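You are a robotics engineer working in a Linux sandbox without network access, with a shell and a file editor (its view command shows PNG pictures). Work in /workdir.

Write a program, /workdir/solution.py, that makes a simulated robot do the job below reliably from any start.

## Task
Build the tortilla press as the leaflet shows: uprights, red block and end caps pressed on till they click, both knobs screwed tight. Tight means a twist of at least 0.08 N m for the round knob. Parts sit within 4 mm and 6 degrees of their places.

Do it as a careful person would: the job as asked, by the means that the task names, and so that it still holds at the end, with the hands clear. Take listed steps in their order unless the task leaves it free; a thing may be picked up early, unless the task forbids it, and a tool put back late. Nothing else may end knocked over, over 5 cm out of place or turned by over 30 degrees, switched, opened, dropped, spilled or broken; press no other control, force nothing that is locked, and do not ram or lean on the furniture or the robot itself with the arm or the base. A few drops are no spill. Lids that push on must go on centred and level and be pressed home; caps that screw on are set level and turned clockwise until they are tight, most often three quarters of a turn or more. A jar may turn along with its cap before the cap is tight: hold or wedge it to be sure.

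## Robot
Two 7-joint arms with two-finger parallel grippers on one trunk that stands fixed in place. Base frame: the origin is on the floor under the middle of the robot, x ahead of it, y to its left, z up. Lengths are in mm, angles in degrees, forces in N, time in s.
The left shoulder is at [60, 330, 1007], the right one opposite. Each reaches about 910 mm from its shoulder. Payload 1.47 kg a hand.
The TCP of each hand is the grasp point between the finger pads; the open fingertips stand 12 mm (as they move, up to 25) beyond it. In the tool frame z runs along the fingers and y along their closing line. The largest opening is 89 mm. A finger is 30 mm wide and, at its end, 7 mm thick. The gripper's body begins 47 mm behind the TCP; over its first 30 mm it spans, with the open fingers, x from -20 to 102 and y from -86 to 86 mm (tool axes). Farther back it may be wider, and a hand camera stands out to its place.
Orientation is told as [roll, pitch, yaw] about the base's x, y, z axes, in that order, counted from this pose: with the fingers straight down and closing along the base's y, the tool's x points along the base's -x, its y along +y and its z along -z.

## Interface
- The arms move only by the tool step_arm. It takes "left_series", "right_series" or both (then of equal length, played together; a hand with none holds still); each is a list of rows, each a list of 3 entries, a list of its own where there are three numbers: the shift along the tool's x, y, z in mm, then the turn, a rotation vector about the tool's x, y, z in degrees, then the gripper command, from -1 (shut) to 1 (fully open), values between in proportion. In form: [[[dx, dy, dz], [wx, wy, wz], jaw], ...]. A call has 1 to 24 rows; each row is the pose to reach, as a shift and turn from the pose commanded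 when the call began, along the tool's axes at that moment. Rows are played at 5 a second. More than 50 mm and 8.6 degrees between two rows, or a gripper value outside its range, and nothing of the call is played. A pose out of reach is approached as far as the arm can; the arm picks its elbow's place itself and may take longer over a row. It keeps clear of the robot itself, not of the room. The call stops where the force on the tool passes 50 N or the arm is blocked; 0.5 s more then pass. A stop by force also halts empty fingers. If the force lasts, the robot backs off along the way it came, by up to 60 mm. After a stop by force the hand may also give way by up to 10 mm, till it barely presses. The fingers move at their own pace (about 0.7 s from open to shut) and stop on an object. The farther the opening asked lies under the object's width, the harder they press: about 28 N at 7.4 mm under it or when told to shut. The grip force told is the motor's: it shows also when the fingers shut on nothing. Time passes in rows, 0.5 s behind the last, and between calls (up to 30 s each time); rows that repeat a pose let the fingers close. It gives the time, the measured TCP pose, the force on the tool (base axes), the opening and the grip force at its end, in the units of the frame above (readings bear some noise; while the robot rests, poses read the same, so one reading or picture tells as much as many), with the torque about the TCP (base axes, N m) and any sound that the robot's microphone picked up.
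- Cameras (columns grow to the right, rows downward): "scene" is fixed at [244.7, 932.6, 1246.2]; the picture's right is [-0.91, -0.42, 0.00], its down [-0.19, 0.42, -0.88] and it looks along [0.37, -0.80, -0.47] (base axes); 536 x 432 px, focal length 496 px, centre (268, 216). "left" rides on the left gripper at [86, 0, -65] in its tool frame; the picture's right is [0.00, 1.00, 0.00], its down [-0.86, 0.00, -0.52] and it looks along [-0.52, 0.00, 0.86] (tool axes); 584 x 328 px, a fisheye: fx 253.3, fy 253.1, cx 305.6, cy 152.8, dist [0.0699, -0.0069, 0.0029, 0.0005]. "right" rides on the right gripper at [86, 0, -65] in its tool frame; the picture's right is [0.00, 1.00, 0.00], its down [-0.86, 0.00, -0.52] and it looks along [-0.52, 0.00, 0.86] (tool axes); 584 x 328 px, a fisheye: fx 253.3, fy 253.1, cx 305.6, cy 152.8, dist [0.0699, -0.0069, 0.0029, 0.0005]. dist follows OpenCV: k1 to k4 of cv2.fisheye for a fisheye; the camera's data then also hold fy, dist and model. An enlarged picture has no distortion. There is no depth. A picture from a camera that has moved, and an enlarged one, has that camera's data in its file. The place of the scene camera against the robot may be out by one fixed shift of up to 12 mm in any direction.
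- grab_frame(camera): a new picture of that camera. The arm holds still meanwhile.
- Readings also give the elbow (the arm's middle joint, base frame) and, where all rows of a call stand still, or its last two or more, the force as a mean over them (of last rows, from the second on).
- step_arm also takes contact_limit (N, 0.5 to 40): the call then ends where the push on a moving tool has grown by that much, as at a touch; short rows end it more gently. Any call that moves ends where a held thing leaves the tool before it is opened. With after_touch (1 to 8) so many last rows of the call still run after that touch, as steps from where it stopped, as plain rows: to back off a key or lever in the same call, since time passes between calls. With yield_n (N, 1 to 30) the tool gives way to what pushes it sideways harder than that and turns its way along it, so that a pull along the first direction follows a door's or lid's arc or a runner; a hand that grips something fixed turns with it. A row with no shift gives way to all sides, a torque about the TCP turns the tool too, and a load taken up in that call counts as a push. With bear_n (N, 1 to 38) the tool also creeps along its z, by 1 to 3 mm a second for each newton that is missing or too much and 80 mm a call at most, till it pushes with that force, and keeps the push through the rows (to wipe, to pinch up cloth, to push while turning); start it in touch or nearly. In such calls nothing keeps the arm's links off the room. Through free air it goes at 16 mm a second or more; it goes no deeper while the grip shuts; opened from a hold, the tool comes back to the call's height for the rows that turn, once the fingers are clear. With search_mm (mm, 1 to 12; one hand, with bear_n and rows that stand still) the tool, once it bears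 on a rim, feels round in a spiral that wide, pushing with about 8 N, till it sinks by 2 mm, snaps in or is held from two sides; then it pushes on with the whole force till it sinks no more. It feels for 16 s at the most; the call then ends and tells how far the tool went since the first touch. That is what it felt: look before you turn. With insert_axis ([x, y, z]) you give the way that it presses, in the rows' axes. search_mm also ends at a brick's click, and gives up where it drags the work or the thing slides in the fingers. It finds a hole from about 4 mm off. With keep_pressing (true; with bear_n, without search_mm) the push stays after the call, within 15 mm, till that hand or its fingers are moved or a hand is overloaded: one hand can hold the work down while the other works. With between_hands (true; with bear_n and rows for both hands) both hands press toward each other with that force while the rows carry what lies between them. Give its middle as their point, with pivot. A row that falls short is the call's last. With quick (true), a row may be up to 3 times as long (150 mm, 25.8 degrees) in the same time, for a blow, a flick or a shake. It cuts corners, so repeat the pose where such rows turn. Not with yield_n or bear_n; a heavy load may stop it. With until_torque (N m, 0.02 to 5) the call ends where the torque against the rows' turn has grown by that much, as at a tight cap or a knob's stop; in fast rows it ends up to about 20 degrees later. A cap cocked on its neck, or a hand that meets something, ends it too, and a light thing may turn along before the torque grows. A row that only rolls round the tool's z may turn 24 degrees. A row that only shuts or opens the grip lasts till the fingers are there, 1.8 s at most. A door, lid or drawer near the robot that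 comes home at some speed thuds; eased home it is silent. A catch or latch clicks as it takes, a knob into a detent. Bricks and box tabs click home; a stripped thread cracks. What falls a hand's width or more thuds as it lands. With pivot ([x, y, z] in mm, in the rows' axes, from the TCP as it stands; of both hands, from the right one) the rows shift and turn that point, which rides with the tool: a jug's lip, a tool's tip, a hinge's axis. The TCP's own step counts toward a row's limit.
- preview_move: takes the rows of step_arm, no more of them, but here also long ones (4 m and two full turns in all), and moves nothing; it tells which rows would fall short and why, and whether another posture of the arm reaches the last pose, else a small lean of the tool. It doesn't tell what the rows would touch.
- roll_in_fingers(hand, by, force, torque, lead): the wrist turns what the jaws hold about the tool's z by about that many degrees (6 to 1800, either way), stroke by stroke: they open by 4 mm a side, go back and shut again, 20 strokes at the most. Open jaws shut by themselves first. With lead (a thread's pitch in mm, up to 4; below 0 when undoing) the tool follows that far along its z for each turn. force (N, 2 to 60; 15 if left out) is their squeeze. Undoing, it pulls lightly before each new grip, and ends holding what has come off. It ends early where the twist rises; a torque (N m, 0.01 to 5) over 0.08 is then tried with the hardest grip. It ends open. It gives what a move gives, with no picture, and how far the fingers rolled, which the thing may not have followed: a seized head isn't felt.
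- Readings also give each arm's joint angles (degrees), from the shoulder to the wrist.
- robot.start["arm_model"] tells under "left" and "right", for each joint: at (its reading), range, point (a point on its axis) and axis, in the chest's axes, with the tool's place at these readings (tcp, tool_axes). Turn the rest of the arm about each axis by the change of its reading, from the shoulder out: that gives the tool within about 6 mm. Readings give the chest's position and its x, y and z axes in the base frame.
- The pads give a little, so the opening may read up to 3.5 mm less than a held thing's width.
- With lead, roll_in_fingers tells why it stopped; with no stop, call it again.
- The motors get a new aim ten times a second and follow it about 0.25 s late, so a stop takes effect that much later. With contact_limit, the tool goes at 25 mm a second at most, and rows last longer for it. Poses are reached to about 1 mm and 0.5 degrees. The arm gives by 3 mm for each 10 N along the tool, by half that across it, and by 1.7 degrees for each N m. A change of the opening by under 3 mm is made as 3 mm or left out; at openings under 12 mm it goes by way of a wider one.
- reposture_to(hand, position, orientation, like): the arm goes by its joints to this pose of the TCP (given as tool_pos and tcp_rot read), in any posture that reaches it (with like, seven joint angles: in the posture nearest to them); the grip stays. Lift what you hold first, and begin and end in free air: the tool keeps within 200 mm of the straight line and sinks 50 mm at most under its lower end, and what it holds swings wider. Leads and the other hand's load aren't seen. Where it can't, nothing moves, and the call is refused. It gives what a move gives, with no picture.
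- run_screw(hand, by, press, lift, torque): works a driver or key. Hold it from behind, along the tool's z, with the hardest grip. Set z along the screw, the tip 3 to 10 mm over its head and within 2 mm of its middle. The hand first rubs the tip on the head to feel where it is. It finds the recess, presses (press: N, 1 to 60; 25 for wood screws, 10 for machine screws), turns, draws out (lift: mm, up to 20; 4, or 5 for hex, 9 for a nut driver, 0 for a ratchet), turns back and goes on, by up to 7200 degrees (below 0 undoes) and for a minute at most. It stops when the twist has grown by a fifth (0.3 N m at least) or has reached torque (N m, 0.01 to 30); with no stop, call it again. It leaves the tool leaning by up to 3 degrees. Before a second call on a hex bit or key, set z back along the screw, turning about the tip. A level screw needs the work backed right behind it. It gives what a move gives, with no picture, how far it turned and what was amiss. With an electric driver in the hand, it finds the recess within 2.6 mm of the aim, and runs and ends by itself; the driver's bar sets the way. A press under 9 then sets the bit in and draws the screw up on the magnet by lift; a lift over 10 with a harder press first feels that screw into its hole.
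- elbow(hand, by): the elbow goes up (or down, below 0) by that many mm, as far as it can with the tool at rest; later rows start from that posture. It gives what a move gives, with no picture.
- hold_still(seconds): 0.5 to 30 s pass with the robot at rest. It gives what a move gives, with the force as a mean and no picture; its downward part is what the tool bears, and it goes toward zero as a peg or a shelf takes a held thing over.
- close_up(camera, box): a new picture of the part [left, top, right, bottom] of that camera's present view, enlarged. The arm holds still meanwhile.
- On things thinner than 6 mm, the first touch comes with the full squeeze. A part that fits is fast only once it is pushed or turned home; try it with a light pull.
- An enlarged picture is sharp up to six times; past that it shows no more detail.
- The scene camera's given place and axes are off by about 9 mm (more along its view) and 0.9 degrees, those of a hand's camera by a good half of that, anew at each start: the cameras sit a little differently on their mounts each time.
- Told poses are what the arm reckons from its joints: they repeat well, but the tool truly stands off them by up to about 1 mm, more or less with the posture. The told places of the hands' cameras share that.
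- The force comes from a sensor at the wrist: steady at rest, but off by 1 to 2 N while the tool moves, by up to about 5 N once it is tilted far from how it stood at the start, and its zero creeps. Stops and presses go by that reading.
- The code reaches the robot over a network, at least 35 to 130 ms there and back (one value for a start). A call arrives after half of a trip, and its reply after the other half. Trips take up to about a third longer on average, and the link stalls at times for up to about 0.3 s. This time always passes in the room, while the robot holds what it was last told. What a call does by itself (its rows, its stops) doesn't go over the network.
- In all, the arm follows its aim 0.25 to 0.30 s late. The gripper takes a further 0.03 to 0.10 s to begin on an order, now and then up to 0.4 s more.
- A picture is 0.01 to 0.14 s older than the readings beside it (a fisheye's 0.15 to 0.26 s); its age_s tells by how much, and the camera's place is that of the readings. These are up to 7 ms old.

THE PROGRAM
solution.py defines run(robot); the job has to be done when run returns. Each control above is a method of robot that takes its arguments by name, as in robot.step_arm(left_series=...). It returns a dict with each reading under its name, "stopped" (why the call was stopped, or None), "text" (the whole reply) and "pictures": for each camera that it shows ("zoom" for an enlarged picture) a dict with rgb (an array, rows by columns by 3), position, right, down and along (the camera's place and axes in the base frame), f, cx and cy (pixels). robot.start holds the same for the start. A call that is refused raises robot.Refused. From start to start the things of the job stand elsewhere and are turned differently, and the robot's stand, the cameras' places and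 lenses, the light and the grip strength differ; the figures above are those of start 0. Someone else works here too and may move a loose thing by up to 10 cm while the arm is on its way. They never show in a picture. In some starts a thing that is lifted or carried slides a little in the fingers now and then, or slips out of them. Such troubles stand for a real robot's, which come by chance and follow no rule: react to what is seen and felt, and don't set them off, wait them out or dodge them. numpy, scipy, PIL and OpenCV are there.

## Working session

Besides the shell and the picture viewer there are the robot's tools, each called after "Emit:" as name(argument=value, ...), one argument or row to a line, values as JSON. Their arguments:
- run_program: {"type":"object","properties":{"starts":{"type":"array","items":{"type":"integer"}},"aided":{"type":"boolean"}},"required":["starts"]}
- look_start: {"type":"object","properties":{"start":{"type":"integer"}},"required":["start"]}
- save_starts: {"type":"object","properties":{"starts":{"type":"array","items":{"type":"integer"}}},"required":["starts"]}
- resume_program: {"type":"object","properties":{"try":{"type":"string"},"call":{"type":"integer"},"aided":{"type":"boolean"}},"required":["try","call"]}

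Start 0 reads:
t: 0.0
left_tool_pos: [369.5, 329.2, 1075.1]
left_tcp_rot: [0.0, -0.2, 0.2]
left_contact_force: [0.0, 0.0, 0.0]
left_torque: [0.0, 0.0, 0.0]
left_opening: 88.8
left_finger_force: 0.0
left_joint angles: [59.5, -47.3, -38.0, 127.4, -27.0, 92.6, -149.6]
left_elbow: [-7.0, 508.2, 1236.0]
right_tool_pos: [387.9, -53.3, 1097.7]
right_tcp_rot: [0.0, 0.0, 0.0]
right_contact_force: [0.0, 0.0, 0.0]
right_torque: [0.0, 0.0, 0.0]
right_opening: 88.8
right_finger_force: 0.0
right_joint angles: [35.8, -9.4, 3.9, 105.6, 0.6, 83.8, -140.4]
right_elbow: [61.0, -325.0, 1305.0]
chest position: [-0.0, 0.1, 1007.1]
chest axes: [[1.0, 0.0004, 0.0], [-0.0004, 1.0, 0.0], [0.0, 0.0, 1.0]]
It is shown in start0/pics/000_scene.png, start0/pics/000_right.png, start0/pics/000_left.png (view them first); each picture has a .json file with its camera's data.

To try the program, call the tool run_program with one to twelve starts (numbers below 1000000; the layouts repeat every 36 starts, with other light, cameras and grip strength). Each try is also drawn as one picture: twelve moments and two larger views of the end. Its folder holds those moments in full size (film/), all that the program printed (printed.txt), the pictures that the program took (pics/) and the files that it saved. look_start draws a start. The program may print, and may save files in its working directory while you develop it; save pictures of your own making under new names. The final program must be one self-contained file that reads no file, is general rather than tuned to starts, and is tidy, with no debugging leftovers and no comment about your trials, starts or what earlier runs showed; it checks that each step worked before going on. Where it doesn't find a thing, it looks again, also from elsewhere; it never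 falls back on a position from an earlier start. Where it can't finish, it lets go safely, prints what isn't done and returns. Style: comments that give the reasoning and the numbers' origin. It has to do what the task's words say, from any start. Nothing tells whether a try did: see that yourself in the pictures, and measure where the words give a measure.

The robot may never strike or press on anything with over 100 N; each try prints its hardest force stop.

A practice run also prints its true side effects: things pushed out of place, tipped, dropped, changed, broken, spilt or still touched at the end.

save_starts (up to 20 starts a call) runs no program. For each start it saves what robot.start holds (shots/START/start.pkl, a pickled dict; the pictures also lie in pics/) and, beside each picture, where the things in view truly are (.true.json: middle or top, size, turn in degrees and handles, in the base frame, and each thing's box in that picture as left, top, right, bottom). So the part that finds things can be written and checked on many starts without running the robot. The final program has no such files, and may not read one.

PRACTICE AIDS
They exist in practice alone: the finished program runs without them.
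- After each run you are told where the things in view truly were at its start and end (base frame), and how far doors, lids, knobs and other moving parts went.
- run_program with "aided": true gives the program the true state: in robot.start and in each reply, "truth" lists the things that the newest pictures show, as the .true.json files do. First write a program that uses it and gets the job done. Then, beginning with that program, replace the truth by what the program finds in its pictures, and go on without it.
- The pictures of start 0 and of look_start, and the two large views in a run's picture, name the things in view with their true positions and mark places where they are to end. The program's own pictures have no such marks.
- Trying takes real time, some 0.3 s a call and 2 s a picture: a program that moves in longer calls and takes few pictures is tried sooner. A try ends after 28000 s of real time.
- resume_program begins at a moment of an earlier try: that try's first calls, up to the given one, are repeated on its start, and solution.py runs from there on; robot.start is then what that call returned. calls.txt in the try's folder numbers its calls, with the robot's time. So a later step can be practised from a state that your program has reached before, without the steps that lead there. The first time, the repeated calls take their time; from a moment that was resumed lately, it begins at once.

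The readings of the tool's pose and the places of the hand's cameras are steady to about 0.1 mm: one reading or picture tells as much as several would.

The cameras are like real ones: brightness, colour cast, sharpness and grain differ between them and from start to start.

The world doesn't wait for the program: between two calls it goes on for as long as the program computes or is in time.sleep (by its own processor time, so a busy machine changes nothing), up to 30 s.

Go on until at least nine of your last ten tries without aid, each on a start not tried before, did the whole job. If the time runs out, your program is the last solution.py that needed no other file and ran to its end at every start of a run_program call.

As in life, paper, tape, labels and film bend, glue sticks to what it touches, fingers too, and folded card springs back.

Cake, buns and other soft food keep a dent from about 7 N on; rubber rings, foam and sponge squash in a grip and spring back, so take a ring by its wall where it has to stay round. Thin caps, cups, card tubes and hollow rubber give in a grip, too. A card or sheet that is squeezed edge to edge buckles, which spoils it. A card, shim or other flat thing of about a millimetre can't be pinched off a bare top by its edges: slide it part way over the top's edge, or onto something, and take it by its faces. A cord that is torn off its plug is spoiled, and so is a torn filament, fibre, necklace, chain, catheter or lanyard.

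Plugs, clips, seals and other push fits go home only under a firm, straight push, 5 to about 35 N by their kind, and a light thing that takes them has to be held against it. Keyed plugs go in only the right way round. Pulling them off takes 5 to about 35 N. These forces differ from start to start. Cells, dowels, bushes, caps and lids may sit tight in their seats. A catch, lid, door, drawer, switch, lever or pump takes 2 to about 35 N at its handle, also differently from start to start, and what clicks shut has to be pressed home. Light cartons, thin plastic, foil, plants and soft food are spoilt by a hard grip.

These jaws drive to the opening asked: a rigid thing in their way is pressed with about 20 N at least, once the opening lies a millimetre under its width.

```bash
cd /workdir; ls -laR . | head -50; cat start0/pics/*.json; nproc; free -g; python3 -c "import numpy, scipy, cv2, PIL; print(numpy.__version__, scipy.__version__, cv2.__version__, PIL.__version__)"; python3 --version
```

```text
.:
total 16
drwxr-xr-x  4 agent agent 4096 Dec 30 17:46 .
drwxr-xr-x 22 root  root  4096 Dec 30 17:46 ..
drwxr-xr-x  2 agent agent 4096 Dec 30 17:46 pics
drwxr-xr-x  3 agent agent 4096 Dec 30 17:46 start0

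./pics:
total 8
drwxr-xr-x 2 agent agent 4096 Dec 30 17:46 .
drwxr-xr-x 4 agent agent 4096 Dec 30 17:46 ..

./start0:
total 12
drwxr-xr-x 3 agent agent 4096 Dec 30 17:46 .
drwxr-xr-x 4 agent agent 4096 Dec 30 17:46 ..
drwxr-xr-x 2 agent agent 4096 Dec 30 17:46 pics

./start0/pics:
total 952
drwxr-xr-x 2 agent agent   4096 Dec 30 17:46 .
drwxr-xr-x 3 agent agent   4096 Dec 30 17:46 ..
-rw-r--r-- 1 agent agent    268 Jan  1  1970 000_left.json
-rw-r--r-- 1 agent agent 296751 Jan  1  1970 000_left.png
-rw-r--r-- 1 agent agent    269 Jan  1  1970 000_right.json
-rw-r--r-- 1 agent agent 314934 Jan  1  1970 000_right.png
-rw-r--r-- 1 agent agent    196 Jan  1  1970 000_scene.json
-rw-r--r-- 1 agent agent 338750 Jan  1  1970 000_scene.png
{"position": [283.5, 329.0, 1139.8], "right": [-0.0047, 1.0, -0.0002], "down": [0.8541, 0.0041, 0.52], "along": [0.5201, 0.0023, -0.8541], "f": 253.3, "cx": 305.6, "cy": 152.8, "fy": 253.1, "dist": [0.0699, -0.0069, 0.0029, 0.0005], "model": "fisheye", "age_s": 0.174}{"position": [301.7, -53.4, 1163.6], "right": [-0.002, 1.0, -0.0004], "down": [0.8552, 0.0019, 0.5182], "along": [0.5182, 0.0006, -0.8552], "f": 253.3, "cx": 305.6, "cy": 152.8, "fy": 253.1, "dist": [0.0699, -0.0069, 0.0029, 0.0005], "model": "fisheye", "age_s": 0.216}{"position": [244.7, 932.6, 1246.2], "right": [-0.9093, -0.4162, 0.0], "down": [-0.194, 0.4238, -0.8847], "along": [0.3682, -0.8044, -0.4661], "f": 495.8, "cx": 268.0, "cy": 216.0, "age_s": 0.095}2
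               total        used        free      shared  buff/cache   available
Mem:               3           0           3           0           0           3
Swap:              0           0           0
2.3.5 1.16.1 4.12.0 12.3.0
Python 3.13.15
```

View /workdir/start0/pics/000_scene.png

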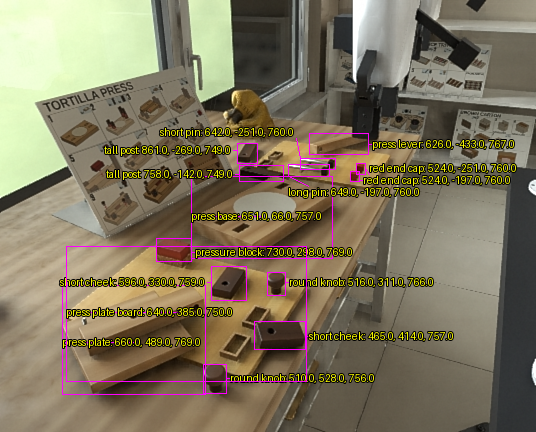

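View /workdir/start0/pics/000_right.png

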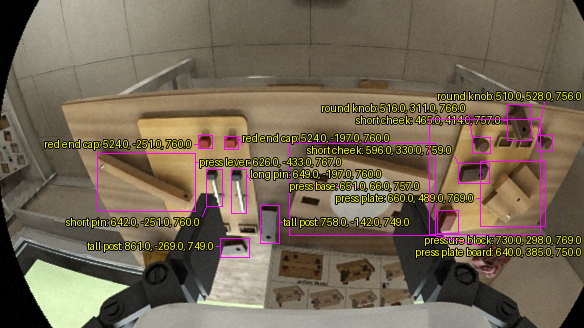

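View /workdir/start0/pics/000_left.png

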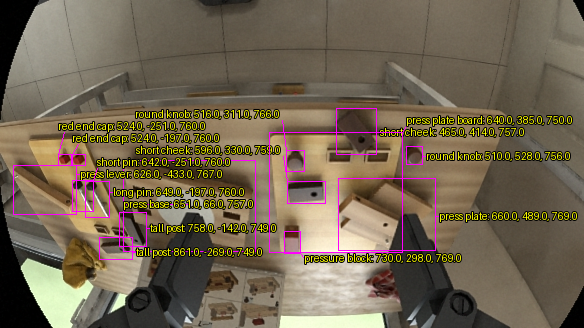

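Emit:
save_starts(
  starts=[0,1,2,3,4,5,6,7,8,9,10,11],
)

```text
shots/0: start.pkl, pics/000_scene.true.json, pics/000_right.true.json, pics/000_left.true.json
shots/1: start.pkl, pics/000_scene.true.json, pics/000_right.true.json, pics/000_left.true.json
shots/2: start.pkl, pics/000_scene.true.json, pics/000_right.true.json, pics/000_left.true.json
shots/3: start.pkl, pics/000_scene.true.json, pics/000_right.true.json, pics/000_left.true.json
shots/4: start.pkl, pics/000_scene.true.json, pics/000_right.true.json, pics/000_left.true.json
shots/5: start.pkl, pics/000_scene.true.json, pics/000_right.true.json, pics/000_left.true.json
shots/6: start.pkl, pics/000_scene.true.json, pics/000_right.true.json, pics/000_left.true.json
shots/7: start.pkl, pics/000_scene.true.json, pics/000_right.true.json, pics/000_left.true.json
shots/8: start.pkl, pics/000_scene.true.json, pics/000_right.true.json, pics/000_left.true.json
shots/9: start.pkl, pics/000_scene.true.json, pics/000_right.true.json, pics/000_left.true.json
shots/10: start.pkl, pics/000_scene.true.json, pics/000_right.true.json, pics/000_left.true.json
shots/11: start.pkl, pics/000_scene.true.json, pics/000_right.true.json, pics/000_left.true.json
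```

Emit:
look_start(
  start=1,
)

```text
t: 0.0
left_tool_pos: [424.6, 183.7, 1056.5]
left_tcp_rot: [0.0, 0.0, 0.0]
left_contact_force: [0.0, 0.0, 0.0]
left_torque: [0.0, 0.0, 0.0]
left_opening: 88.8
left_finger_force: 0.1
left_joint angles: [39.0, -17.4, -14.7, 119.4, -4.5, 77.5, -154.1]
left_elbow: [37.9, 364.8, 1301.9]
right_tool_pos: [417.6, -199.1, 1030.4]
right_tcp_rot: [0.0, 0.0, 0.0]
right_contact_force: [0.0, 0.0, 0.0]
right_torque: [0.0, 0.0, 0.0]
right_opening: 88.8
right_finger_force: 0.1
right_joint angles: [80.1, -31.3, -48.2, 124.5, -23.3, 78.5, -138.7]
right_elbow: [77.9, -457.1, 1275.0]
chest position: [-0.0, -0.0, 1007.1]
chest axes: [[1.0, 0.0004, 0.0], [-0.0004, 1.0, 0.0], [0.0, 0.0, 1.0]]
pictures: runs/002_start1/pics/000_scene.png, runs/002_start1/pics/000_right.png, runs/002_start1/pics/000_left.png
```

```bash
cd /workdir; cat shots/0/pics/000_scene.true.json; echo; ls shots/0/pics; python3 -c "
import pickle
s=pickle.load(open('shots/0/start.pkl','rb'))
for k,v in s.items():
    if k=='pictures':
        for c,p in v.items(): print(c,{a:(b.shape if hasattr(b,'shape') else b) for a,b in p.items()})
    else: print(repr(k),v)
"
```

```text
{"time_s": 0.0, "things": [{"name": "press base", "centre": [651.0, 66.0, 757.0], "size": [280.0, 170.0, 34.0], "yaw": 76.0, "tilt": 0, "foot_top_z": [740.0, 774.0], "box": [191, 176, 332, 258]}, {"name": "press plate", "centre": [660.0, 489.0, 769.0], "size": [195.0, 150.0, 38.0], "yaw": 59.0, "tilt": 0, "foot_top_z": [750.0, 788.0], "box": [62, 285, 205, 394]}, {"name": "press lever", "centre": [626.0, -433.0, 767.0], "size": [255.0, 30.0, 37.0], "yaw": 66.0, "tilt": 4, "foot_top_z": [740.0, 793.0], "box": [309, 133, 368, 154]}, {"name": "long pin", "centre": [649.0, -197.0, 760.0], "size": [20.0, 20.0,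 110.0], "yaw": -90.0, "tilt": 90, "foot_top_z": [750.0, 770.0], "box": [288, 164, 329, 176]}, {"name": "short pin", "centre": [642.0, -251.0, 760.0], "size": [20.0, 20.0, 96.0], "yaw": -90.0, "tilt": 90, "foot_top_z": [750.0, 770.0], "box": [300, 158, 335, 169]}, {"name": "short cheek", "centre": [465.0, 414.0, 757.0], "size": [36.0, 18.0, 68.0], "yaw": 128.0, "tilt": 80, "foot_top_z": [740.0, 774.0], "box": [254, 321, 305, 349]}, {"name": "short cheek", "centre": [596.0, 330.0, 759.0], "size": [36.0, 18.0, 68.0], "yaw": -174.0, "tilt": 90, "foot_top_z": [750.0, 768.0], "box": [211, 266, 246, 300]}, {"name": "tall post", "centre": [861.0, -269.0, 749.0], "size": [36.0, 18.0, 112.0], "yaw": -165.0, "tilt": 90, "foot_top_z": [740.0, 758.0], "box": [237, 143, 257, 163]}, {"name": "tall post", "centre": [758.0, -142.0, 749.0], "size": [36.0, 18.0, 112.0], "yaw": 84.0, "tilt": 90, "foot_top_z": [740.0, 758.0], "box": [239, 165, 283, 181]}, {"name": "pressure block", "centre": [730.0, 298.0, 769.0], "size": [56.0, 32.0, 33.0], "yaw": 0.0, "tilt": 0, "foot_top_z": [753.0, 786.0], "box": [156, 238, 191, 261]}, {"name": "red end cap", "centre": [524.0, -197.0, 760.0], "size": [20.0, 20.0, 18.0], "yaw": -90.0, "tilt": 90, "foot_top_z": [750.0, 770.0], "box": [350, 171, 359, 181]}, {"name": "red end cap", "centre": [524.0, -251.0, 760.0], "size": [20.0, 20.0, 18.0], "yaw": -90.0, "tilt": 90, "foot_top_z": [750.0, 770.0], "box": [356, 163, 365, 174]}, {"name": "round knob", "centre": [510.0, 528.0, 756.0], "size": [30.0, 30.0, 32.0], "yaw": -82.0, "tilt": 0, "foot_top_z": [740.0, 772.0], "box": [203, 364, 226, 393]}, {"name": "round knob", "centre": [516.0, 311.0, 766.0], "size": [30.0, 30.0, 32.0], "yaw": 75.0, "tilt": 0, "foot_top_z": [750.0, 782.0], "box": [267, 272, 285, 295]},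 {"name": "press plate board", "centre": [640.0, 385.0, 750.0], "size": [240.0, 330.0, 20.0], "yaw": -90.0, "tilt": 0, "foot_top_z": [740.0, 760.0], "box": [66, 246, 306, 381]}]}
000_left.json
000_left.png
000_left.true.json
000_right.json
000_right.png
000_right.true.json
000_scene.json
000_scene.png
000_scene.true.json
'stopped' None
'text' t: 0.0
left_tool_pos: [369.5, 329.2, 1075.1]
left_tcp_rot: [0.0, -0.2, 0.2]
left_contact_force: [0.0, 0.0, 0.0]
left_torque: [0.0, 0.0, 0.0]
left_opening: 88.8
left_finger_force: 0.0
left_joint angles: [59.5, -47.3, -38.0, 127.4, -27.0, 92.6, -149.6]
left_elbow: [-7.0, 508.2, 1236.0]
right_tool_pos: [387.9, -53.3, 1097.7]
right_tcp_rot: [0.0, 0.0, 0.0]
right_contact_force: [0.0, 0.0, 0.0]
right_torque: [0.0, 0.0, 0.0]
right_opening: 88.8
right_finger_force: 0.0
right_joint angles: [35.8, -9.4, 3.9, 105.6, 0.6, 83.8, -140.4]
right_elbow: [61.0, -325.0, 1305.0]
chest position: [-0.0, 0.1, 1007.1]
chest axes: [[1.0, 0.0004, 0.0], [-0.0004, 1.0, 0.0], [0.0, 0.0, 1.0]]
't' 0.0
'left_tool_pos' [369.5, 329.2, 1075.1]
'left_tcp_rot' [0.0, -0.2, 0.2]
'left_contact_force' [0.0, 0.0, 0.0]
'left_torque' [0.0, 0.0, 0.0]
'left_opening' 88.8
'left_finger_force' 0.0
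'left_joint angles' [59.5, -47.3, -38.0, 127.4, -27.0, 92.6, -149.6]
'left_elbow' [-7.0, 508.2, 1236.0]
'right_tool_pos' [387.9, -53.3, 1097.7]
'right_tcp_rot' [0.0, 0.0, 0.0]
'right_contact_force' [0.0, 0.0, 0.0]
'right_torque' [0.0, 0.0, 0.0]
'right_opening' 88.8
'right_finger_force' 0.0
'right_joint angles' [35.8, -9.4, 3.9, 105.6, 0.6, 83.8, -140.4]
'right_elbow' [61.0, -325.0, 1305.0]
'chest position' [-0.0, 0.1, 1007.1]
'chest axes' [[1.0, 0.0004, 0.0], [-0.0004, 1.0, 0.0], [0.0, 0.0, 1.0]]
scene {'position': (3,), 'right': (3,), 'down': (3,), 'along': (3,), 'f': 495.8, 'cx': 268.0, 'cy': 216.0, 'age_s': 0.095, 'rgb': (432, 536, 3)}
right {'position': (3,), 'right': (3,), 'down': (3,), 'along': (3,), 'f': 253.3, 'cx': 305.6, 'cy': 152.8, 'fy': 253.1, 'dist': (4,), 'model': 'fisheye', 'age_s': 0.216, 'rgb': (328, 584, 3)}
left {'position': (3,), 'right': (3,), 'down': (3,), 'along': (3,), 'f': 253.3, 'cx': 305.6, 'cy': 152.8, 'fy': 253.1, 'dist': (4,), 'model': 'fisheye', 'age_s': 0.174, 'rgb': (328, 584, 3)}
'arm_model' {'left': {'at': [59.55, -47.3, -37.99, 127.42, -26.98, 92.59, -149.6], 'range': [[-175.0, 175.0], [-116.0, 118.0], [-175.0, 175.0], [-3.0, 181.0], [-175.0, 175.0], [-95.0, 178.0], [-175.0, 175.0]], 'point': [[60.0, 330.0, 0.0], [60.0, 330.0, 0.0], [-49.1, 515.6, 198.7], [-7.1, 507.8, 229.1], [303.3, 367.5, 314.6], [303.3, 367.5, 314.6], [369.2, 329.2, 217.8]], 'axis': [[0.0, 0.0, -1.0], [0.862, 0.5068, 0.0], [0.3725, -0.6335, -0.6782], [0.4678, 0.7593, -0.4524], [-0.8629, 0.503, -0.048], [0.5036, 0.8639, 0.0008], [-0.0029, 0.0007, 1.0]], 'slides': [False, False, False, False, False, False, False], 'tcp': [369.7, 329.1, 68.0], 'tool_axes': [[-1.0, -0.0029, -0.0028], [-0.0029, 1.0, -0.0007], [0.0029, -0.0007, -1.0]]}, 'right': {'at': [35.83, -9.41, 3.89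, 105.61, 0.58, 83.78, -140.4], 'range': [[-175.0, 175.0], [-116.0, 118.0], [-175.0, 175.0], [-3.0, 181.0], [-175.0, 175.0], [-95.0, 178.0], [-175.0, 175.0]], 'point': [[60.0, -330.0, 0.0], [60.0, -330.0, 0.0], [21.2, -358.0, 289.1], [61.0, -324.9, 297.6], [329.2, -101.8, 337.5], [329.2, -101.8, 337.5], [387.8, -53.4, 240.5]], 'axis': [[0.0, 0.0, 1.0], [-0.5854, 0.8107, 0.0], [-0.1326, -0.0957, 0.9865], [-0.6384, 0.7696, -0.0111], [0.7659, 0.6338, -0.1084], [-0.6376, 0.7704, -0.001], [0.0005, -0.0008, -1.0]], 'slides': [False, False, False, False, False, False, False], 'tcp': [387.9, -53.6, 90.7], 'tool_axes': [[-1.0, -0.0003, -0.0005], [-0.0003, 1.0, -0.0008], [0.0005, -0.0008, -1.0]]}}
```

View /workdir/runs/002_start1/pics/000_scene.png

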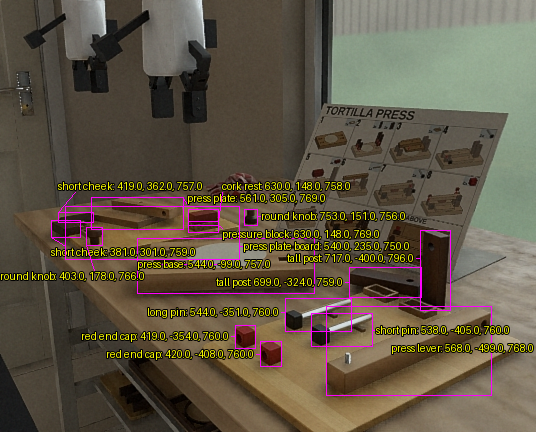

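```bash
cd /workdir; cat > solution.py <<'EOF'
def run(robot):
    r = robot.close_up(camera="scene", box=[290, 95, 520, 280])
    print(r["text"])
    print({k:(v.shape if hasattr(v,'shape') else v) for k,v in r["pictures"]["zoom"].items()})
    r = robot.close_up(camera="scene", box=[310, 110, 410, 190])
    r = robot.close_up(camera="scene", box=[400, 115, 505, 195])
    r = robot.close_up(camera="scene", box=[295, 155, 395, 235])
    r = robot.close_up(camera="scene", box=[380, 165, 490, 245])
    r = robot.close_up(camera="scene", box=[220, 220, 500, 410])
    r = robot.close_up(camera="scene", box=[40, 170, 320, 310])
    print(robot.start.get("truth"))
EOF
python3 - <<'EOF'
import json,glob
for s in range(12):
    th={}
    for c in ['scene','left','right']:
        for t in json.load(open(f'/workdir/shots/{s}/pics/000_{c}.true.json'))['things']:
            th[(t['name'],tuple(t['centre']))]=t
    print('== start',s, json.load(open(f'/workdir/shots/{s}/pics/000_scene.json'))['position'])
    for k,t in sorted(th.items()):
        print('  ',t['name'],t['centre'],t['size'],t['yaw'],t['tilt'],t['foot_top_z'],{a:b for a,b in t.items() if a not in('name','centre','size','yaw','tilt','foot_top_z','box')} or '')
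EOF
```

```text
== start 0 [244.7, 932.6, 1246.2]
   long pin [649.0, -197.0, 760.0] [20.0, 20.0, 110.0] -90.0 90 [750.0, 770.0] 
   press base [651.0, 66.0, 757.0] [280.0, 170.0, 34.0] 76.0 0 [740.0, 774.0] 
   press lever [626.0, -433.0, 767.0] [255.0, 30.0, 37.0] 66.0 4 [740.0, 793.0] 
   press plate [660.0, 489.0, 769.0] [195.0, 150.0, 38.0] 59.0 0 [750.0, 788.0] 
   press plate board [640.0, 385.0, 750.0] [240.0, 330.0, 20.0] -90.0 0 [740.0, 760.0] 
   pressure block [730.0, 298.0, 769.0] [56.0, 32.0, 33.0] 0.0 0 [753.0, 786.0] 
   red end cap [524.0, -251.0, 760.0] [20.0, 20.0, 18.0] -90.0 90 [750.0, 770.0] 
   red end cap [524.0, -197.0, 760.0] [20.0, 20.0, 18.0] -90.0 90 [750.0, 770.0] 
   round knob [510.0, 528.0, 756.0] [30.0, 30.0, 32.0] -82.0 0 [740.0, 772.0] 
   round knob [516.0, 311.0, 766.0] [30.0, 30.0, 32.0] 75.0 0 [750.0, 782.0] 
   short cheek [465.0, 414.0, 757.0] [36.0, 18.0, 68.0] 128.0 80 [740.0, 774.0] 
   short cheek [596.0, 330.0, 759.0] [36.0, 18.0, 68.0] -174.0 90 [750.0, 768.0] 
   short pin [642.0, -251.0, 760.0] [20.0, 20.0, 96.0] -90.0 90 [750.0, 770.0] 
   tall post [758.0, -142.0, 749.0] [36.0, 18.0, 112.0] 84.0 90 [740.0, 758.0] 
   tall post [861.0, -269.0, 749.0] [36.0, 18.0, 112.0] -165.0 90 [740.0, 758.0] 
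== start 1 [77.6, -921.3, 1085.7]
   cork rest [630.0, 148.0, 758.0] [32.0, 56.0, 16.0] -90.0 0 [750.0, 766.0] 
   long pin [544.0, -351.0, 760.0] [20.0, 20.0, 110.0] -89.0 90 [750.0, 770.0] 
   press base [544.0, -99.0, 757.0] [280.0, 170.0, 34.0] 149.0 0 [740.0, 774.0] 
   press lever [568.0, -499.0, 768.0] [255.0, 30.0, 37.0] 1.0 0 [750.0, 787.0] 
   press plate [561.0, 305.0, 769.0] [195.0, 150.0, 38.0] 113.0 0 [750.0, 788.0] 
   press plate board [540.0, 235.0, 750.0] [240.0, 330.0, 20.0] -90.0 0 [740.0, 760.0] 
   pressure block [630.0, 148.0, 769.0] [56.0, 32.0, 33.0] 0.0 0 [753.0, 786.0] 
   red end cap [419.0, -354.0, 760.0] [20.0, 20.0, 18.0] -89.0 90 [750.0, 770.0] 
   red end cap [420.0, -408.0, 760.0] [20.0, 20.0, 18.0] -89.0 90 [750.0, 770.0] 
   round knob [403.0, 178.0, 766.0] [30.0, 30.0, 32.0] -68.0 0 [750.0, 782.0] 
   round knob [753.0, 151.0, 756.0] [30.0, 30.0, 32.0] -76.0 180 [740.0, 772.0] 
   short cheek [381.0, 301.0, 759.0] [36.0, 18.0, 68.0] -173.0 90 [750.0, 768.0] 
   short cheek [419.0, 362.0, 757.0] [36.0, 18.0, 68.0] -94.0 92 [740.0, 774.0] 
   short pin [538.0, -405.0, 760.0] [20.0, 20.0, 96.0] -89.0 90 [750.0, 770.0] 
   tall post [699.0, -324.0, 759.0] [36.0, 18.0, 112.0] 24.0 90 [750.0, 768.0] 
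   tall post [717.0, -400.0, 796.0] [36.0, 18.0, 112.0] -100.0 0 [740.0, 852.0] 
== start 2 [149.8, -1068.9, 1149.8]
   cork rest [630.0, 198.0, 758.0] [32.0, 56.0, 16.0] -90.0 0 [750.0, 766.0] 
   long pin [549.0, -297.0, 760.0] [20.0, 20.0, 110.0] -90.0 90 [750.0, 770.0] 
   press base [531.0, -56.0, 757.0] [280.0, 170.0, 34.0] -115.0 0 [740.0, 774.0] 
   press lever [626.0, -524.0, 767.0] [255.0, 30.0, 37.0] 123.0 4 [740.0, 794.0] 
   press plate [568.0, 373.0, 769.0] [195.0, 150.0, 38.0] 140.0 0 [750.0, 788.0] 
   press plate board [540.0, 285.0, 750.0] [240.0, 330.0, 20.0] -90.0 0 [740.0, 760.0] 
   pressure block [432.0, 213.0, 766.0] [56.0, 32.0, 33.0] 1.0 0 [750.0, 783.0] 
   red end cap [424.0, -351.0, 760.0] [20.0, 20.0, 18.0] -90.0 90 [750.0, 770.0] 
   red end cap [424.0, -297.0, 760.0] [20.0, 20.0, 18.0] -90.0 90 [750.0, 770.0] 
   round knob [567.0, 205.0, 766.0] [30.0, 30.0, 32.0] 24.0 0 [750.0, 782.0] 
   round knob [696.0, 201.0, 766.0] [30.0, 30.0, 32.0] -28.0 0 [750.0, 782.0] 
   short cheek [376.0, 429.0, 755.0] [36.0, 18.0, 68.0] 164.0 99 [740.0, 770.0] 
   short cheek [381.0, 295.0, 759.0] [36.0, 18.0, 68.0] 176.0 90 [750.0, 768.0] 
   short pin [542.0, -351.0, 760.0] [20.0, 20.0, 96.0] -90.0 90 [750.0, 770.0] 
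   tall post [702.0, -245.0, 756.0] [36.0, 18.0, 112.0] 11.0 83 [740.0, 773.0] 
   tall post [734.0, -354.0, 754.0] [36.0, 18.0, 112.0] -16.0 87 [740.0, 769.0] 
== start 3 [-5.1, -747.0, 1321.5]
   cork rest [670.0, 294.0, 758.0] [32.0, 56.0, 16.0] -92.0 0 [750.0, 766.0] 
   long pin [599.0, -197.0, 760.0] [20.0, 20.0, 110.0] -90.0 90 [750.0, 770.0] 
   press base [578.0, 80.0, 757.0] [280.0, 170.0, 34.0] -6.0 0 [740.0, 774.0] 
   press lever [510.0, -434.0, 766.0] [255.0, 30.0, 37.0] 142.0 5 [740.0, 792.0] 
   press plate [610.0, 499.0, 769.0] [195.0, 150.0, 38.0] 35.0 5 [740.0, 799.0] 
   press plate board [583.0, 385.0, 750.0] [240.0, 330.0, 20.0] -92.0 0 [740.0, 760.0] 
   pressure block [670.0, 294.0, 769.0] [56.0, 32.0, 33.0] -2.0 0 [753.0, 786.0] 
   red end cap [474.0, -251.0, 760.0] [20.0, 20.0, 18.0] -90.0 90 [750.0, 770.0] 
   red end cap [474.0, -197.0, 760.0] [20.0, 20.0, 18.0] -90.0 90 [750.0, 770.0] 
   round knob [470.0, 322.0, 766.0] [30.0, 30.0, 32.0] 114.0 0 [750.0, 782.0] 
   round knob [635.0, 346.0, 766.0] [30.0, 30.0, 32.0] 12.0 0 [750.0, 782.0] 
   short cheek [411.0, 355.0, 757.0] [36.0, 18.0, 68.0] -4.0 91 [740.0, 774.0] 
   short cheek [414.0, 483.0, 756.0] [36.0, 18.0, 68.0] -4.0 91 [740.0, 773.0] 
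   short pin [592.0, -251.0, 760.0] [20.0, 20.0, 96.0] -90.0 90 [750.0, 770.0] 
   tall post [654.0, -132.0, 749.0] [36.0, 18.0, 112.0] -78.0 90 [740.0, 758.0] 
   tall post [738.0, -310.0, 759.0] [36.0, 18.0, 112.0] -61.0 90 [750.0, 768.0] 
== start 4 [42.4, -1156.6, 1328.0]
   long pin [605.0, -196.0, 760.0] [20.0, 20.0, 110.0] -93.0 90 [750.0, 770.0] 
   press base [572.0, 37.0, 757.0] [280.0, 170.0, 34.0] 105.0 0 [740.0, 774.0] 
   press lever [500.0, -437.0, 763.0] [255.0, 30.0, 37.0] -18.0 23 [740.0, 786.0] 
   press lever board [591.0, -283.0, 750.0] [240.0, 330.0, 20.0] -93.0 0 [740.0, 760.0] 
   press plate [640.0, 480.0, 769.0] [195.0, 150.0, 38.0] -6.0 0 [750.0, 788.0] 
   press plate board [590.0, 385.0, 750.0] [240.0, 330.0, 20.0] -90.0 0 [740.0, 760.0] 
   pressure block [417.0, 309.0, 756.0] [56.0, 32.0, 33.0] -155.0 0 [740.0, 773.0] 
   red end cap [477.0, -243.0, 760.0] [20.0, 20.0, 18.0] -93.0 90 [750.0, 770.0] 
   red end cap [480.0, -189.0, 760.0] [20.0, 20.0, 18.0] -93.0 90 [750.0, 770.0] 
   round knob [455.0, 502.0, 766.0] [30.0, 30.0, 32.0] -40.0 0 [750.0, 782.0] 
   round knob [827.0, 291.0, 753.0] [30.0, 30.0, 32.0] -153.0 73 [732.0, 774.0] 
   short cheek [430.0, 414.0, 759.0] [36.0, 18.0, 68.0] -5.0 90 [750.0, 768.0] 
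   short cheek [493.0, 330.0, 759.0] [36.0, 18.0, 68.0] 157.0 90 [750.0, 768.0] 
   short pin [595.0, -249.0, 760.0] [20.0, 20.0, 96.0] -93.0 90 [750.0, 770.0] 
   tall post [766.0, -267.0, 756.0] [36.0, 18.0, 112.0] -2.0 90 [740.0, 772.0] 
   tall post [769.0, -129.0, 755.0] [36.0, 18.0, 112.0] -23.0 84 [740.0, 769.0] 
== start 5 [178.8, -913.9, 1123.4]
   cork rest [630.0, 198.0, 758.0] [32.0, 56.0, 16.0] -90.0 0 [750.0, 766.0] 
   long pin [558.0, -312.0, 760.0] [20.0, 20.0, 110.0] -92.0 90 [750.0, 770.0] 
   press base [545.0, -38.0, 757.0] [280.0, 170.0, 34.0] -5.0 0 [740.0, 774.0] 
   press lever [489.0, -454.0, 768.0] [255.0, 30.0, 37.0] 162.0 0 [750.0, 787.0] 
   press plate [654.0, 387.0, 769.0] [195.0, 150.0, 38.0] -30.0 0 [750.0, 788.0] 
   press plate board [540.0, 285.0, 750.0] [240.0, 330.0, 20.0] -90.0 0 [740.0, 760.0] 
   pressure block [630.0, 198.0, 769.0] [56.0, 32.0, 33.0] 0.0 0 [753.0, 786.0] 
   red end cap [431.0, -361.0, 760.0] [20.0, 20.0, 18.0] -92.0 90 [750.0, 770.0] 
   red end cap [433.0, -307.0, 760.0] [20.0, 20.0, 18.0] -92.0 90 [750.0, 770.0] 
   round knob [522.0, 218.0, 766.0] [30.0, 30.0, 32.0] 75.0 0 [750.0, 782.0] 
   round knob [713.0, 217.0, 757.0] [30.0, 30.0, 32.0] 89.0 106 [736.0, 778.0] 
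   short cheek [366.0, 327.0, 756.0] [36.0, 18.0, 68.0] -1.0 90 [740.0, 772.0] 
   short cheek [455.0, 345.0, 759.0] [36.0, 18.0, 68.0] 171.0 90 [750.0, 768.0] 
   short pin [549.0, -366.0, 760.0] [20.0, 20.0, 96.0] -92.0 90 [750.0, 770.0] 
   tall post [775.0, -355.0, 749.0] [36.0, 18.0, 112.0] 80.0 90 [740.0, 758.0] 
   tall post [786.0, -409.0, 749.0] [36.0, 18.0, 112.0] 75.0 90 [740.0, 758.0] 
== start 6 [137.7, -1119.0, 1165.8]
   cork rest [630.0, 98.0, 758.0] [32.0, 56.0, 16.0] -90.0 0 [750.0, 766.0] 
   long pin [549.0, -397.0, 760.0] [20.0, 20.0, 110.0] -90.0 90 [750.0, 770.0] 
   press base [508.0, -137.0, 757.0] [280.0, 170.0, 34.0] -84.0 0 [740.0, 774.0] 
   press lever [577.0, -642.0, 766.0] [255.0, 30.0, 37.0] -91.0 3 [740.0, 792.0] 
   press plate [691.0, 267.0, 769.0] [195.0, 150.0, 38.0] -180.0 0 [750.0, 788.0] 
   press plate board [540.0, 185.0, 750.0] [240.0, 330.0, 20.0] -90.0 0 [740.0, 760.0] 
   pressure block [630.0, 98.0, 769.0] [56.0, 32.0, 33.0] 0.0 0 [753.0, 786.0] 
   red end cap [424.0, -451.0, 760.0] [20.0, 20.0, 18.0] -90.0 90 [750.0, 770.0] 
   red end cap [424.0, -397.0, 760.0] [20.0, 20.0, 18.0] -90.0 90 [750.0, 770.0] 
   round knob [380.0, 176.0, 766.0] [30.0, 30.0, 32.0] -37.0 0 [750.0, 782.0] 
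   round knob [520.0, 97.0, 766.0] [30.0, 30.0, 32.0] 90.0 0 [750.0, 782.0] 
   short cheek [460.0, 328.0, 755.0] [36.0, 18.0, 68.0] 161.0 99 [740.0, 771.0] 
   short cheek [544.0, 207.0, 759.0] [36.0, 18.0, 68.0] -172.0 90 [750.0, 768.0] 
   short pin [542.0, -451.0, 760.0] [20.0, 20.0, 96.0] -90.0 90 [750.0, 770.0] 
   tall post [709.0, -317.0, 752.0] [36.0, 18.0, 112.0] -118.0 90 [740.0, 764.0] 
   tall post [765.0, -476.0, 749.0] [36.0, 18.0, 112.0] -14.0 90 [740.0, 758.0] 
== start 7 [124.7, -820.9, 1095.0]
   long pin [643.0, -267.0, 760.0] [20.0, 20.0, 110.0] -90.0 90 [750.0, 770.0] 
   press base [640.0, 4.0, 757.0] [280.0, 170.0, 34.0] 75.0 0 [740.0, 774.0] 
   press lever [599.0, -425.0, 768.0] [255.0, 30.0, 37.0] 166.0 0 [750.0, 787.0] 
   press lever board [635.0, -355.0, 750.0] [240.0, 330.0, 20.0] -90.0 0 [740.0, 760.0] 
   press plate [707.0, 443.0, 769.0] [195.0, 150.0, 38.0] -179.0 0 [750.0, 788.0] 
   press plate board [640.0, 335.0, 750.0] [240.0, 330.0, 20.0] -90.0 0 [740.0, 760.0] 
   pressure block [730.0, 248.0, 769.0] [56.0, 32.0, 33.0] 0.0 0 [753.0, 786.0] 
   red end cap [518.0, -267.0, 760.0] [20.0, 20.0, 18.0] -90.0 90 [750.0, 770.0] 
   red end cap [519.0, -321.0, 760.0] [20.0, 20.0, 18.0] -90.0 90 [750.0, 770.0] 
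   round knob [480.0, 317.0, 766.0] [30.0, 30.0, 32.0] -150.0 0 [750.0, 782.0] 
   round knob [560.0, 474.0, 756.0] [30.0, 30.0, 32.0] -70.0 0 [740.0, 772.0] 
   short cheek [487.0, 255.0, 759.0] [36.0, 18.0, 68.0] -108.0 90 [750.0, 768.0] 
   short cheek [725.0, 322.0, 759.0] [36.0, 18.0, 68.0] 148.0 90 [750.0, 768.0] 
   short pin [637.0, -321.0, 760.0] [20.0, 20.0, 96.0] -90.0 90 [750.0, 770.0] 
   tall post [772.0, -201.0, 749.0] [36.0, 18.0, 112.0] -105.0 90 [740.0, 758.0] 
   tall post [833.0, -278.0, 755.0] [36.0, 18.0, 112.0] 132.0 95 [740.0, 771.0] 
== start 8 [221.8, -849.2, 1338.7]
   cork rest [721.0, 247.0, 758.0] [32.0, 56.0, 16.0] -92.0 0 [750.0, 766.0] 
   long pin [649.0, -247.0, 760.0] [20.0, 20.0, 110.0] -90.0 90 [750.0, 770.0] 
   press base [649.0, -14.0, 757.0] [280.0, 170.0, 34.0] 37.0 0 [740.0, 774.0] 
   press lever [671.0, -434.0, 768.0] [255.0, 30.0, 37.0] 128.0 0 [750.0, 787.0] 
   press plate [667.0, 430.0, 769.0] [195.0, 150.0, 38.0] 69.0 0 [750.0, 788.0] 
   press plate board [634.0, 337.0, 750.0] [240.0, 330.0, 20.0] -92.0 0 [740.0, 760.0] 
   pressure block [721.0, 247.0, 769.0] [56.0, 32.0, 33.0] -2.0 0 [753.0, 786.0] 
   red end cap [524.0, -301.0, 760.0] [20.0, 20.0, 18.0] -90.0 90 [750.0, 770.0] 
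   red end cap [524.0, -247.0, 760.0] [20.0, 20.0, 18.0] -90.0 90 [750.0, 770.0] 
   round knob [499.0, 473.0, 756.0] [30.0, 30.0, 32.0] -80.0 0 [740.0, 772.0] 
   round knob [567.0, 247.0, 766.0] [30.0, 30.0, 32.0] -138.0 0 [750.0, 782.0] 
   short cheek [462.0, 350.0, 757.0] [36.0, 18.0, 68.0] -4.0 91 [740.0, 773.0] 
   short cheek [531.0, 304.0, 759.0] [36.0, 18.0, 68.0] 117.0 90 [750.0, 768.0] 
   short pin [642.0, -301.0, 760.0] [20.0, 20.0, 96.0] -90.0 90 [750.0, 770.0] 
   tall post [804.0, -351.0, 759.0] [36.0, 18.0, 112.0] 137.0 90 [750.0, 768.0] 
   tall post [906.0, -259.0, 749.0] [36.0, 18.0, 112.0] 68.0 90 [740.0, 758.0] 
== start 9 [258.4, -981.3, 1105.0]
   cork rest [730.0, 248.0, 758.0] [32.0, 56.0, 16.0] -90.0 0 [750.0, 766.0] 
   long pin [659.0, -252.0, 760.0] [20.0, 20.0, 110.0] -92.0 90 [750.0, 770.0] 
   press base [642.0, 4.0, 757.0] [280.0, 170.0, 34.0] -125.0 0 [740.0, 774.0] 
   press lever [658.0, -470.0, 768.0] [255.0, 30.0, 37.0] 113.0 4 [740.0, 795.0] 
   press plate [682.0, 365.0, 769.0] [195.0, 150.0, 38.0] 0.0 0 [750.0, 788.0] 
   press plate board [640.0, 335.0, 750.0] [240.0, 330.0, 20.0] -90.0 0 [740.0, 760.0] 
   pressure block [615.0, 480.0, 756.0] [56.0, 32.0, 33.0] -28.0 0 [740.0, 773.0] 
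   red end cap [532.0, -301.0, 760.0] [20.0, 20.0, 18.0] -92.0 90 [750.0, 770.0] 
   red end cap [534.0, -247.0, 760.0] [20.0, 20.0, 18.0] -92.0 90 [750.0, 770.0] 
   round knob [604.0, 247.0, 766.0] [30.0, 30.0, 32.0] -162.0 0 [750.0, 782.0] 
   round knob [800.0, 255.0, 766.0] [30.0, 30.0, 32.0] 170.0 0 [750.0, 782.0] 
   short cheek [469.0, 461.0, 756.0] [36.0, 18.0, 68.0] 124.0 90 [740.0, 772.0] 
   short cheek [559.0, 349.0, 759.0] [36.0, 18.0, 68.0] 179.0 90 [750.0, 768.0] 
   short pin [650.0, -305.0, 760.0] [20.0, 20.0, 96.0] -92.0 90 [750.0, 770.0] 
   tall post [834.0, -393.0, 754.0] [36.0, 18.0, 112.0] 171.0 90 [740.0, 768.0] 
   tall post [847.0, -273.0, 749.0] [36.0, 18.0, 112.0] 12.0 90 [740.0, 758.0] 
== start 10 [236.7, -1281.6, 1314.0]
   cork rest [652.0, 246.0, 758.0] [32.0, 56.0, 16.0] -89.0 0 [750.0, 766.0] 
   long pin [549.0, -247.0, 760.0] [20.0, 20.0, 110.0] -90.0 90 [750.0, 770.0] 
   press base [556.0, 14.0, 757.0] [280.0, 170.0, 34.0] -50.0 0 [740.0, 774.0] 
   press lever [518.0, -454.0, 768.0] [255.0, 30.0, 37.0] -120.0 0 [750.0, 787.0] 
   press plate [602.0, 362.0, 769.0] [195.0, 150.0, 38.0] 1.0 0 [750.0, 788.0] 
   press plate board [560.0, 332.0, 750.0] [240.0, 330.0, 20.0] -89.0 0 [740.0, 760.0] 
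   pressure block [652.0, 246.0, 769.0] [56.0, 32.0, 33.0] 1.0 0 [753.0, 786.0] 
   red end cap [424.0, -301.0, 760.0] [20.0, 20.0, 18.0] -90.0 90 [750.0, 770.0] 
   red end cap [424.0, -247.0, 760.0] [20.0, 20.0, 18.0] -90.0 90 [750.0, 770.0] 
   round knob [404.0, 379.0, 766.0] [30.0, 30.0, 32.0] -47.0 0 [750.0, 782.0] 
   round knob [408.0, 265.0, 766.0] [30.0, 30.0, 32.0] 9.0 0 [750.0, 782.0] 
   short cheek [435.0, 457.0, 757.0] [36.0, 18.0, 68.0] -109.0 96 [740.0, 774.0] 
   short cheek [599.0, 474.0, 755.0] [36.0, 18.0, 68.0] 73.0 86 [740.0, 769.0] 
   short pin [542.0, -301.0, 760.0] [20.0, 20.0, 96.0] -90.0 90 [750.0, 770.0] 
   tall post [579.0, -199.0, 755.0] [36.0, 18.0, 112.0] 82.0 88 [740.0, 770.0] 
   tall post [732.0, -330.0, 756.0] [36.0, 18.0, 112.0] 138.0 95 [740.0, 771.0] 
== start 11 [19.5, -909.7, 1196.8]
   cork rest [630.0, 98.0, 758.0] [32.0, 56.0, 16.0] -90.0 0 [750.0, 766.0] 
   long pin [549.0, -397.0, 760.0] [20.0, 20.0, 110.0] -90.0 90 [750.0, 770.0] 
   press base [548.0, -128.0, 757.0] [280.0, 170.0, 34.0] 91.0 0 [740.0, 774.0] 
   press lever [536.0, -541.0, 768.0] [255.0, 30.0, 37.0] 173.0 0 [750.0, 787.0] 
   press plate [624.0, 265.0, 769.0] [195.0, 150.0, 38.0] -75.0 0 [750.0, 788.0] 
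   press plate board [540.0, 185.0, 750.0] [240.0, 330.0, 20.0] -90.0 0 [740.0, 760.0] 
   pressure block [469.0, 194.0, 766.0] [56.0, 32.0, 33.0] 19.0 0 [750.0, 783.0] 
   red end cap [424.0, -451.0, 760.0] [20.0, 20.0, 18.0] -90.0 90 [750.0, 770.0] 
   red end cap [424.0, -397.0, 760.0] [20.0, 20.0, 18.0] -90.0 90 [750.0, 770.0] 
   round knob [384.0, 237.0, 766.0] [30.0, 30.0, 32.0] 7.0 0 [750.0, 782.0] 
   round knob [457.0, 127.0, 766.0] [30.0, 30.0, 32.0] 132.0 0 [750.0, 782.0] 
   short cheek [363.0, 112.0, 757.0] [36.0, 18.0, 68.0] 121.0 79 [739.0, 774.0] 
   short cheek [453.0, 326.0, 754.0] [36.0, 18.0, 68.0] -77.0 87 [740.0, 769.0] 
   short pin [542.0, -451.0, 760.0] [20.0, 20.0, 96.0] -90.0 90 [750.0, 770.0] 
   tall post [620.0, -333.0, 749.0] [36.0, 18.0, 112.0] -100.0 90 [740.0, 758.0] 
   tall post [744.0, -427.0, 755.0] [36.0, 18.0, 112.0] -56.0 85 [740.0, 770.0] 
```

Emit:
run_program(
  starts=[1],
  aided=true,
)

```text
start 1: the program ran to its end; ended at 0 s after 7 calls; force stops 0; side effects: none; picture: runs/003_start1/film.png
truly, at the start (base frame, mm): press base middle [544.0, -99.0, 757.0], turned 149.0 degrees; press plate middle [561.0, 305.0, 769.0], turned 113.0 degrees; press lever middle [568.0, -499.0, 768.0], turned 1.0 degrees; long pin middle [544.0, -351.0, 760.0], turned -89.0 degrees; short pin middle [538.0, -405.0, 760.0], turned -89.0 degrees; short cheek middle [419.0, 362.0, 757.0], turned -94.0 degrees; short cheek middle [381.0, 301.0, 759.0], turned -173.0 degrees; tall post middle [699.0, -324.0, 759.0], turned 24.0 degrees; tall post middle [717.0, -400.0, 796.0], turned -100.0 degrees; pressure block middle [630.0, 148.0, 769.0], turned 0.0 degrees; red end cap middle [419.0, -354.0, 760.0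], turned -89.0 degrees; red end cap middle [420.0, -408.0, 760.0], turned -89.0 degrees; round knob middle [403.0, 178.0, 766.0], turned -68.0 degrees; round knob middle [753.0, 151.0, 756.0], turned -76.0 degrees; press plate board middle [540.0, 235.0, 750.0], turned -90.0 degrees; cork rest middle [630.0, 148.0, 758.0], turned -90.0 degrees
truly, at the end (base frame, mm): press base middle [544.0, -99.0, 757.0], turned 149.0 degrees; press plate middle [561.0, 305.0, 769.0], turned 113.0 degrees; press lever middle [568.0, -499.0, 768.0], turned 1.0 degrees; long pin middle [544.0, -351.0, 760.0], turned -89.0 degrees; short pin middle [538.0, -405.0, 760.0], turned -89.0 degrees; short cheek middle [419.0, 362.0, 757.0], turned -94.0 degrees; short cheek middle [381.0, 301.0, 759.0], turned -173.0 degrees; tall post middle [699.0, -324.0, 759.0], turned 24.0 degrees; tall post middle [717.0, -400.0, 796.0], turned -100.0 degrees; pressure block middle [630.0, 148.0, 769.0], turned 0.0 degrees; red end cap middle [419.0, -354.0, 760.0], turned -89.0 degrees; red end cap middle [420.0, -408.0, 760.0], turned -89.0 degrees; round knob middle [403.0, 178.0, 766.0], turned -68.0 degrees; round knob middle [753.0, 151.0, 756.0], turned -76.0 degrees; press plate board middle [540.0, 235.0, 750.0], turned -90.0 degrees; cork rest middle [630.0, 148.0, 758.0], turned -90.0 degrees
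2.33 times; it has an f, cx and cy of its own
{'position': (3,), 'right': (3,), 'down': (3,), 'along': (3,), 'f': 1337.3, 'cx': -51.3, 'cy': 282.4, 'age_s': 0.104, 'rgb': (432, 536, 3)}
[{'name': 'press base', 'centre': [544.0, -99.0, 757.0], 'size': [280.0, 170.0, 34.0], 'yaw': 149.0, 'tilt': 0, 'foot_top_z': [740.0, 774.0]}, {'name': 'press plate', 'centre': [561.0, 305.0, 769.0], 'size': [195.0, 150.0, 38.0], 'yaw': 113.0, 'tilt': 0, 'foot_top_z': [750.0, 788.0]}, {'name': 'press lever', 'centre': [568.0, -499.0, 768.0], 'size': [255.0, 30.0, 37.0], 'yaw': 1.0, 'tilt': 0, 'foot_top_z': [750.0, 787.0]}, {'name': 'long pin', 'centre': [544.0, -351.0, 760.0], 'size': [20.0, 20.0, 110.0], 'yaw': -89.0, 'tilt': 90, 'foot_top_z': [750.0, 770.0]}, {'name': 'short pin', 'centre': [538.0, -405.0, 760.0], 'size': [20.0, 20.0, 96.0], 'yaw': -89.0, 'tilt': 90, 'foot_top_z': [750.0, 770.0]}, {'name': 'short cheek', 'centre': [419.0, 362.0, 757.0], 'size': [36.0, 18.0, 68.0], 'yaw': -94.0, 'tilt': 92, 'foot_top_z': [740.0, 774.0]}, {'name': 'short cheek', 'centre': [381.0, 301.0, 759.0], 'size': [36.0, 18.0, 68.0], 'yaw': -173.0, 'tilt': 90, 'foot_top_z': [750.0, 768.0]}, {'name': 'tall post', 'centre': [699.0, -324.0, 759.0], 'size': [36.0, 18.0, 112.0], 'yaw': 24.0, 'tilt': 90, 'foot_top_z': [750.0, 768.0]}, {'name': 'tall post', 'centre': [717.0, -400.0, 796.0], 'size': [36.0, 18.0, 112.0], 'yaw': -100.0, 'tilt': 0, 'foot_top_z': [740.0, 852.0]}, {'name': 'pressure block', 'centre': [630.0, 148.0, 769.0], 'size': [56.0, 32.0, 33.0], 'yaw': 0.0, 'tilt': 0, 'foot_top_z': [753.0, 786.0]}, {'name': 'red end cap', 'centre': [419.0, -354.0, 760.0], 'size': [20.0, 20.0, 18.0], 'yaw': -89.0, 'tilt': 90, 'foot_top_z': [750.0, 770.0]}, {'name': 'red end cap', 'centre': [420.0, -408.0, 760.0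], 'size': [20.0, 20.0, 18.0], 'yaw': -89.0, 'tilt': 90, 'foot_top_z': [750.0, 770.0]}, {'name': 'round knob', 'centre': [403.0, 178.0, 766.0], 'size': [30.0, 30.0, 32.0], 'yaw': -68.0, 'tilt': 0, 'foot_top_z': [750.0, 782.0]}, {'name': 'round knob', 'centre': [753.0, 151.0, 756.0], 'size': [30.0, 30.0, 32.0], 'yaw': -76.0, 'tilt': 180, 'foot_top_z': [740.0, 772.0]}, {'name': 'press plate board', 'centre': [540.0, 235.0, 750.0], 'size': [240.0, 330.0, 20.0], 'yaw': -90.0, 'tilt': 0, 'foot_top_z': [740.0, 760.0]}, {'name': 'cork rest', 'centre': [630.0, 148.0, 758.0], 'size': [32.0, 56.0, 16.0], 'yaw': -90.0, 'tilt': 0, 'foot_top_z': [750.0, 766.0]}]
```

```bash
cd /workdir; ls -R runs/003_start1; cat runs/003_start1/calls.txt; cat runs/003_start1/printed.txt | head -5 | cut -c1-400
```

```text
runs/003_start1:
calls.txt
film
film.png
pics
printed.txt
solution.py

runs/003_start1/film:
00_0s.png
01_0s.png
02_0s.png
03_0s.png
04_0s.png
05_0s.png
06_0s.png
07_0s.png
08_0s.png
09_0s.png
10_0s.png
11_0s.png

runs/003_start1/pics:
000_left.json
000_left.png
000_right.json
000_right.png
000_scene.json
000_scene.png
001_zoom.json
001_zoom.png
002_zoom.json
002_zoom.png
003_zoom.json
003_zoom.png
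004_zoom.json
004_zoom.png
005_zoom.json
005_zoom.png
006_zoom.json
006_zoom.png
007_zoom.json
007_zoom.png
1 0.0 s close_up
2 0.1 s close_up
3 0.2 s close_up
4 0.2 s close_up
5 0.3 s close_up
6 0.3 s close_up
7 0.4 s close_up
2.33 times; it has an f, cx and cy of its own
{'position': (3,), 'right': (3,), 'down': (3,), 'along': (3,), 'f': 1337.3, 'cx': -51.3, 'cy': 282.4, 'age_s': 0.104, 'rgb': (432, 536, 3)}
[{'name': 'press base', 'centre': [544.0, -99.0, 757.0], 'size': [280.0, 170.0, 34.0], 'yaw': 149.0, 'tilt': 0, 'foot_top_z': [740.0, 774.0]}, {'name': 'press plate', 'centre': [561.0, 305.0, 769.0], 'size': [195.0, 150.0, 38.0], 'yaw': 113.0, 'tilt': 0, 'foot_top_z': [750.0, 788.0]}, {'name': 'press lever', 'centre': [568.0, -499.0, 768.0], 'size': [255.0, 30.0, 37.0], 'yaw': 1.0, 'tilt': 0, 'foo
```

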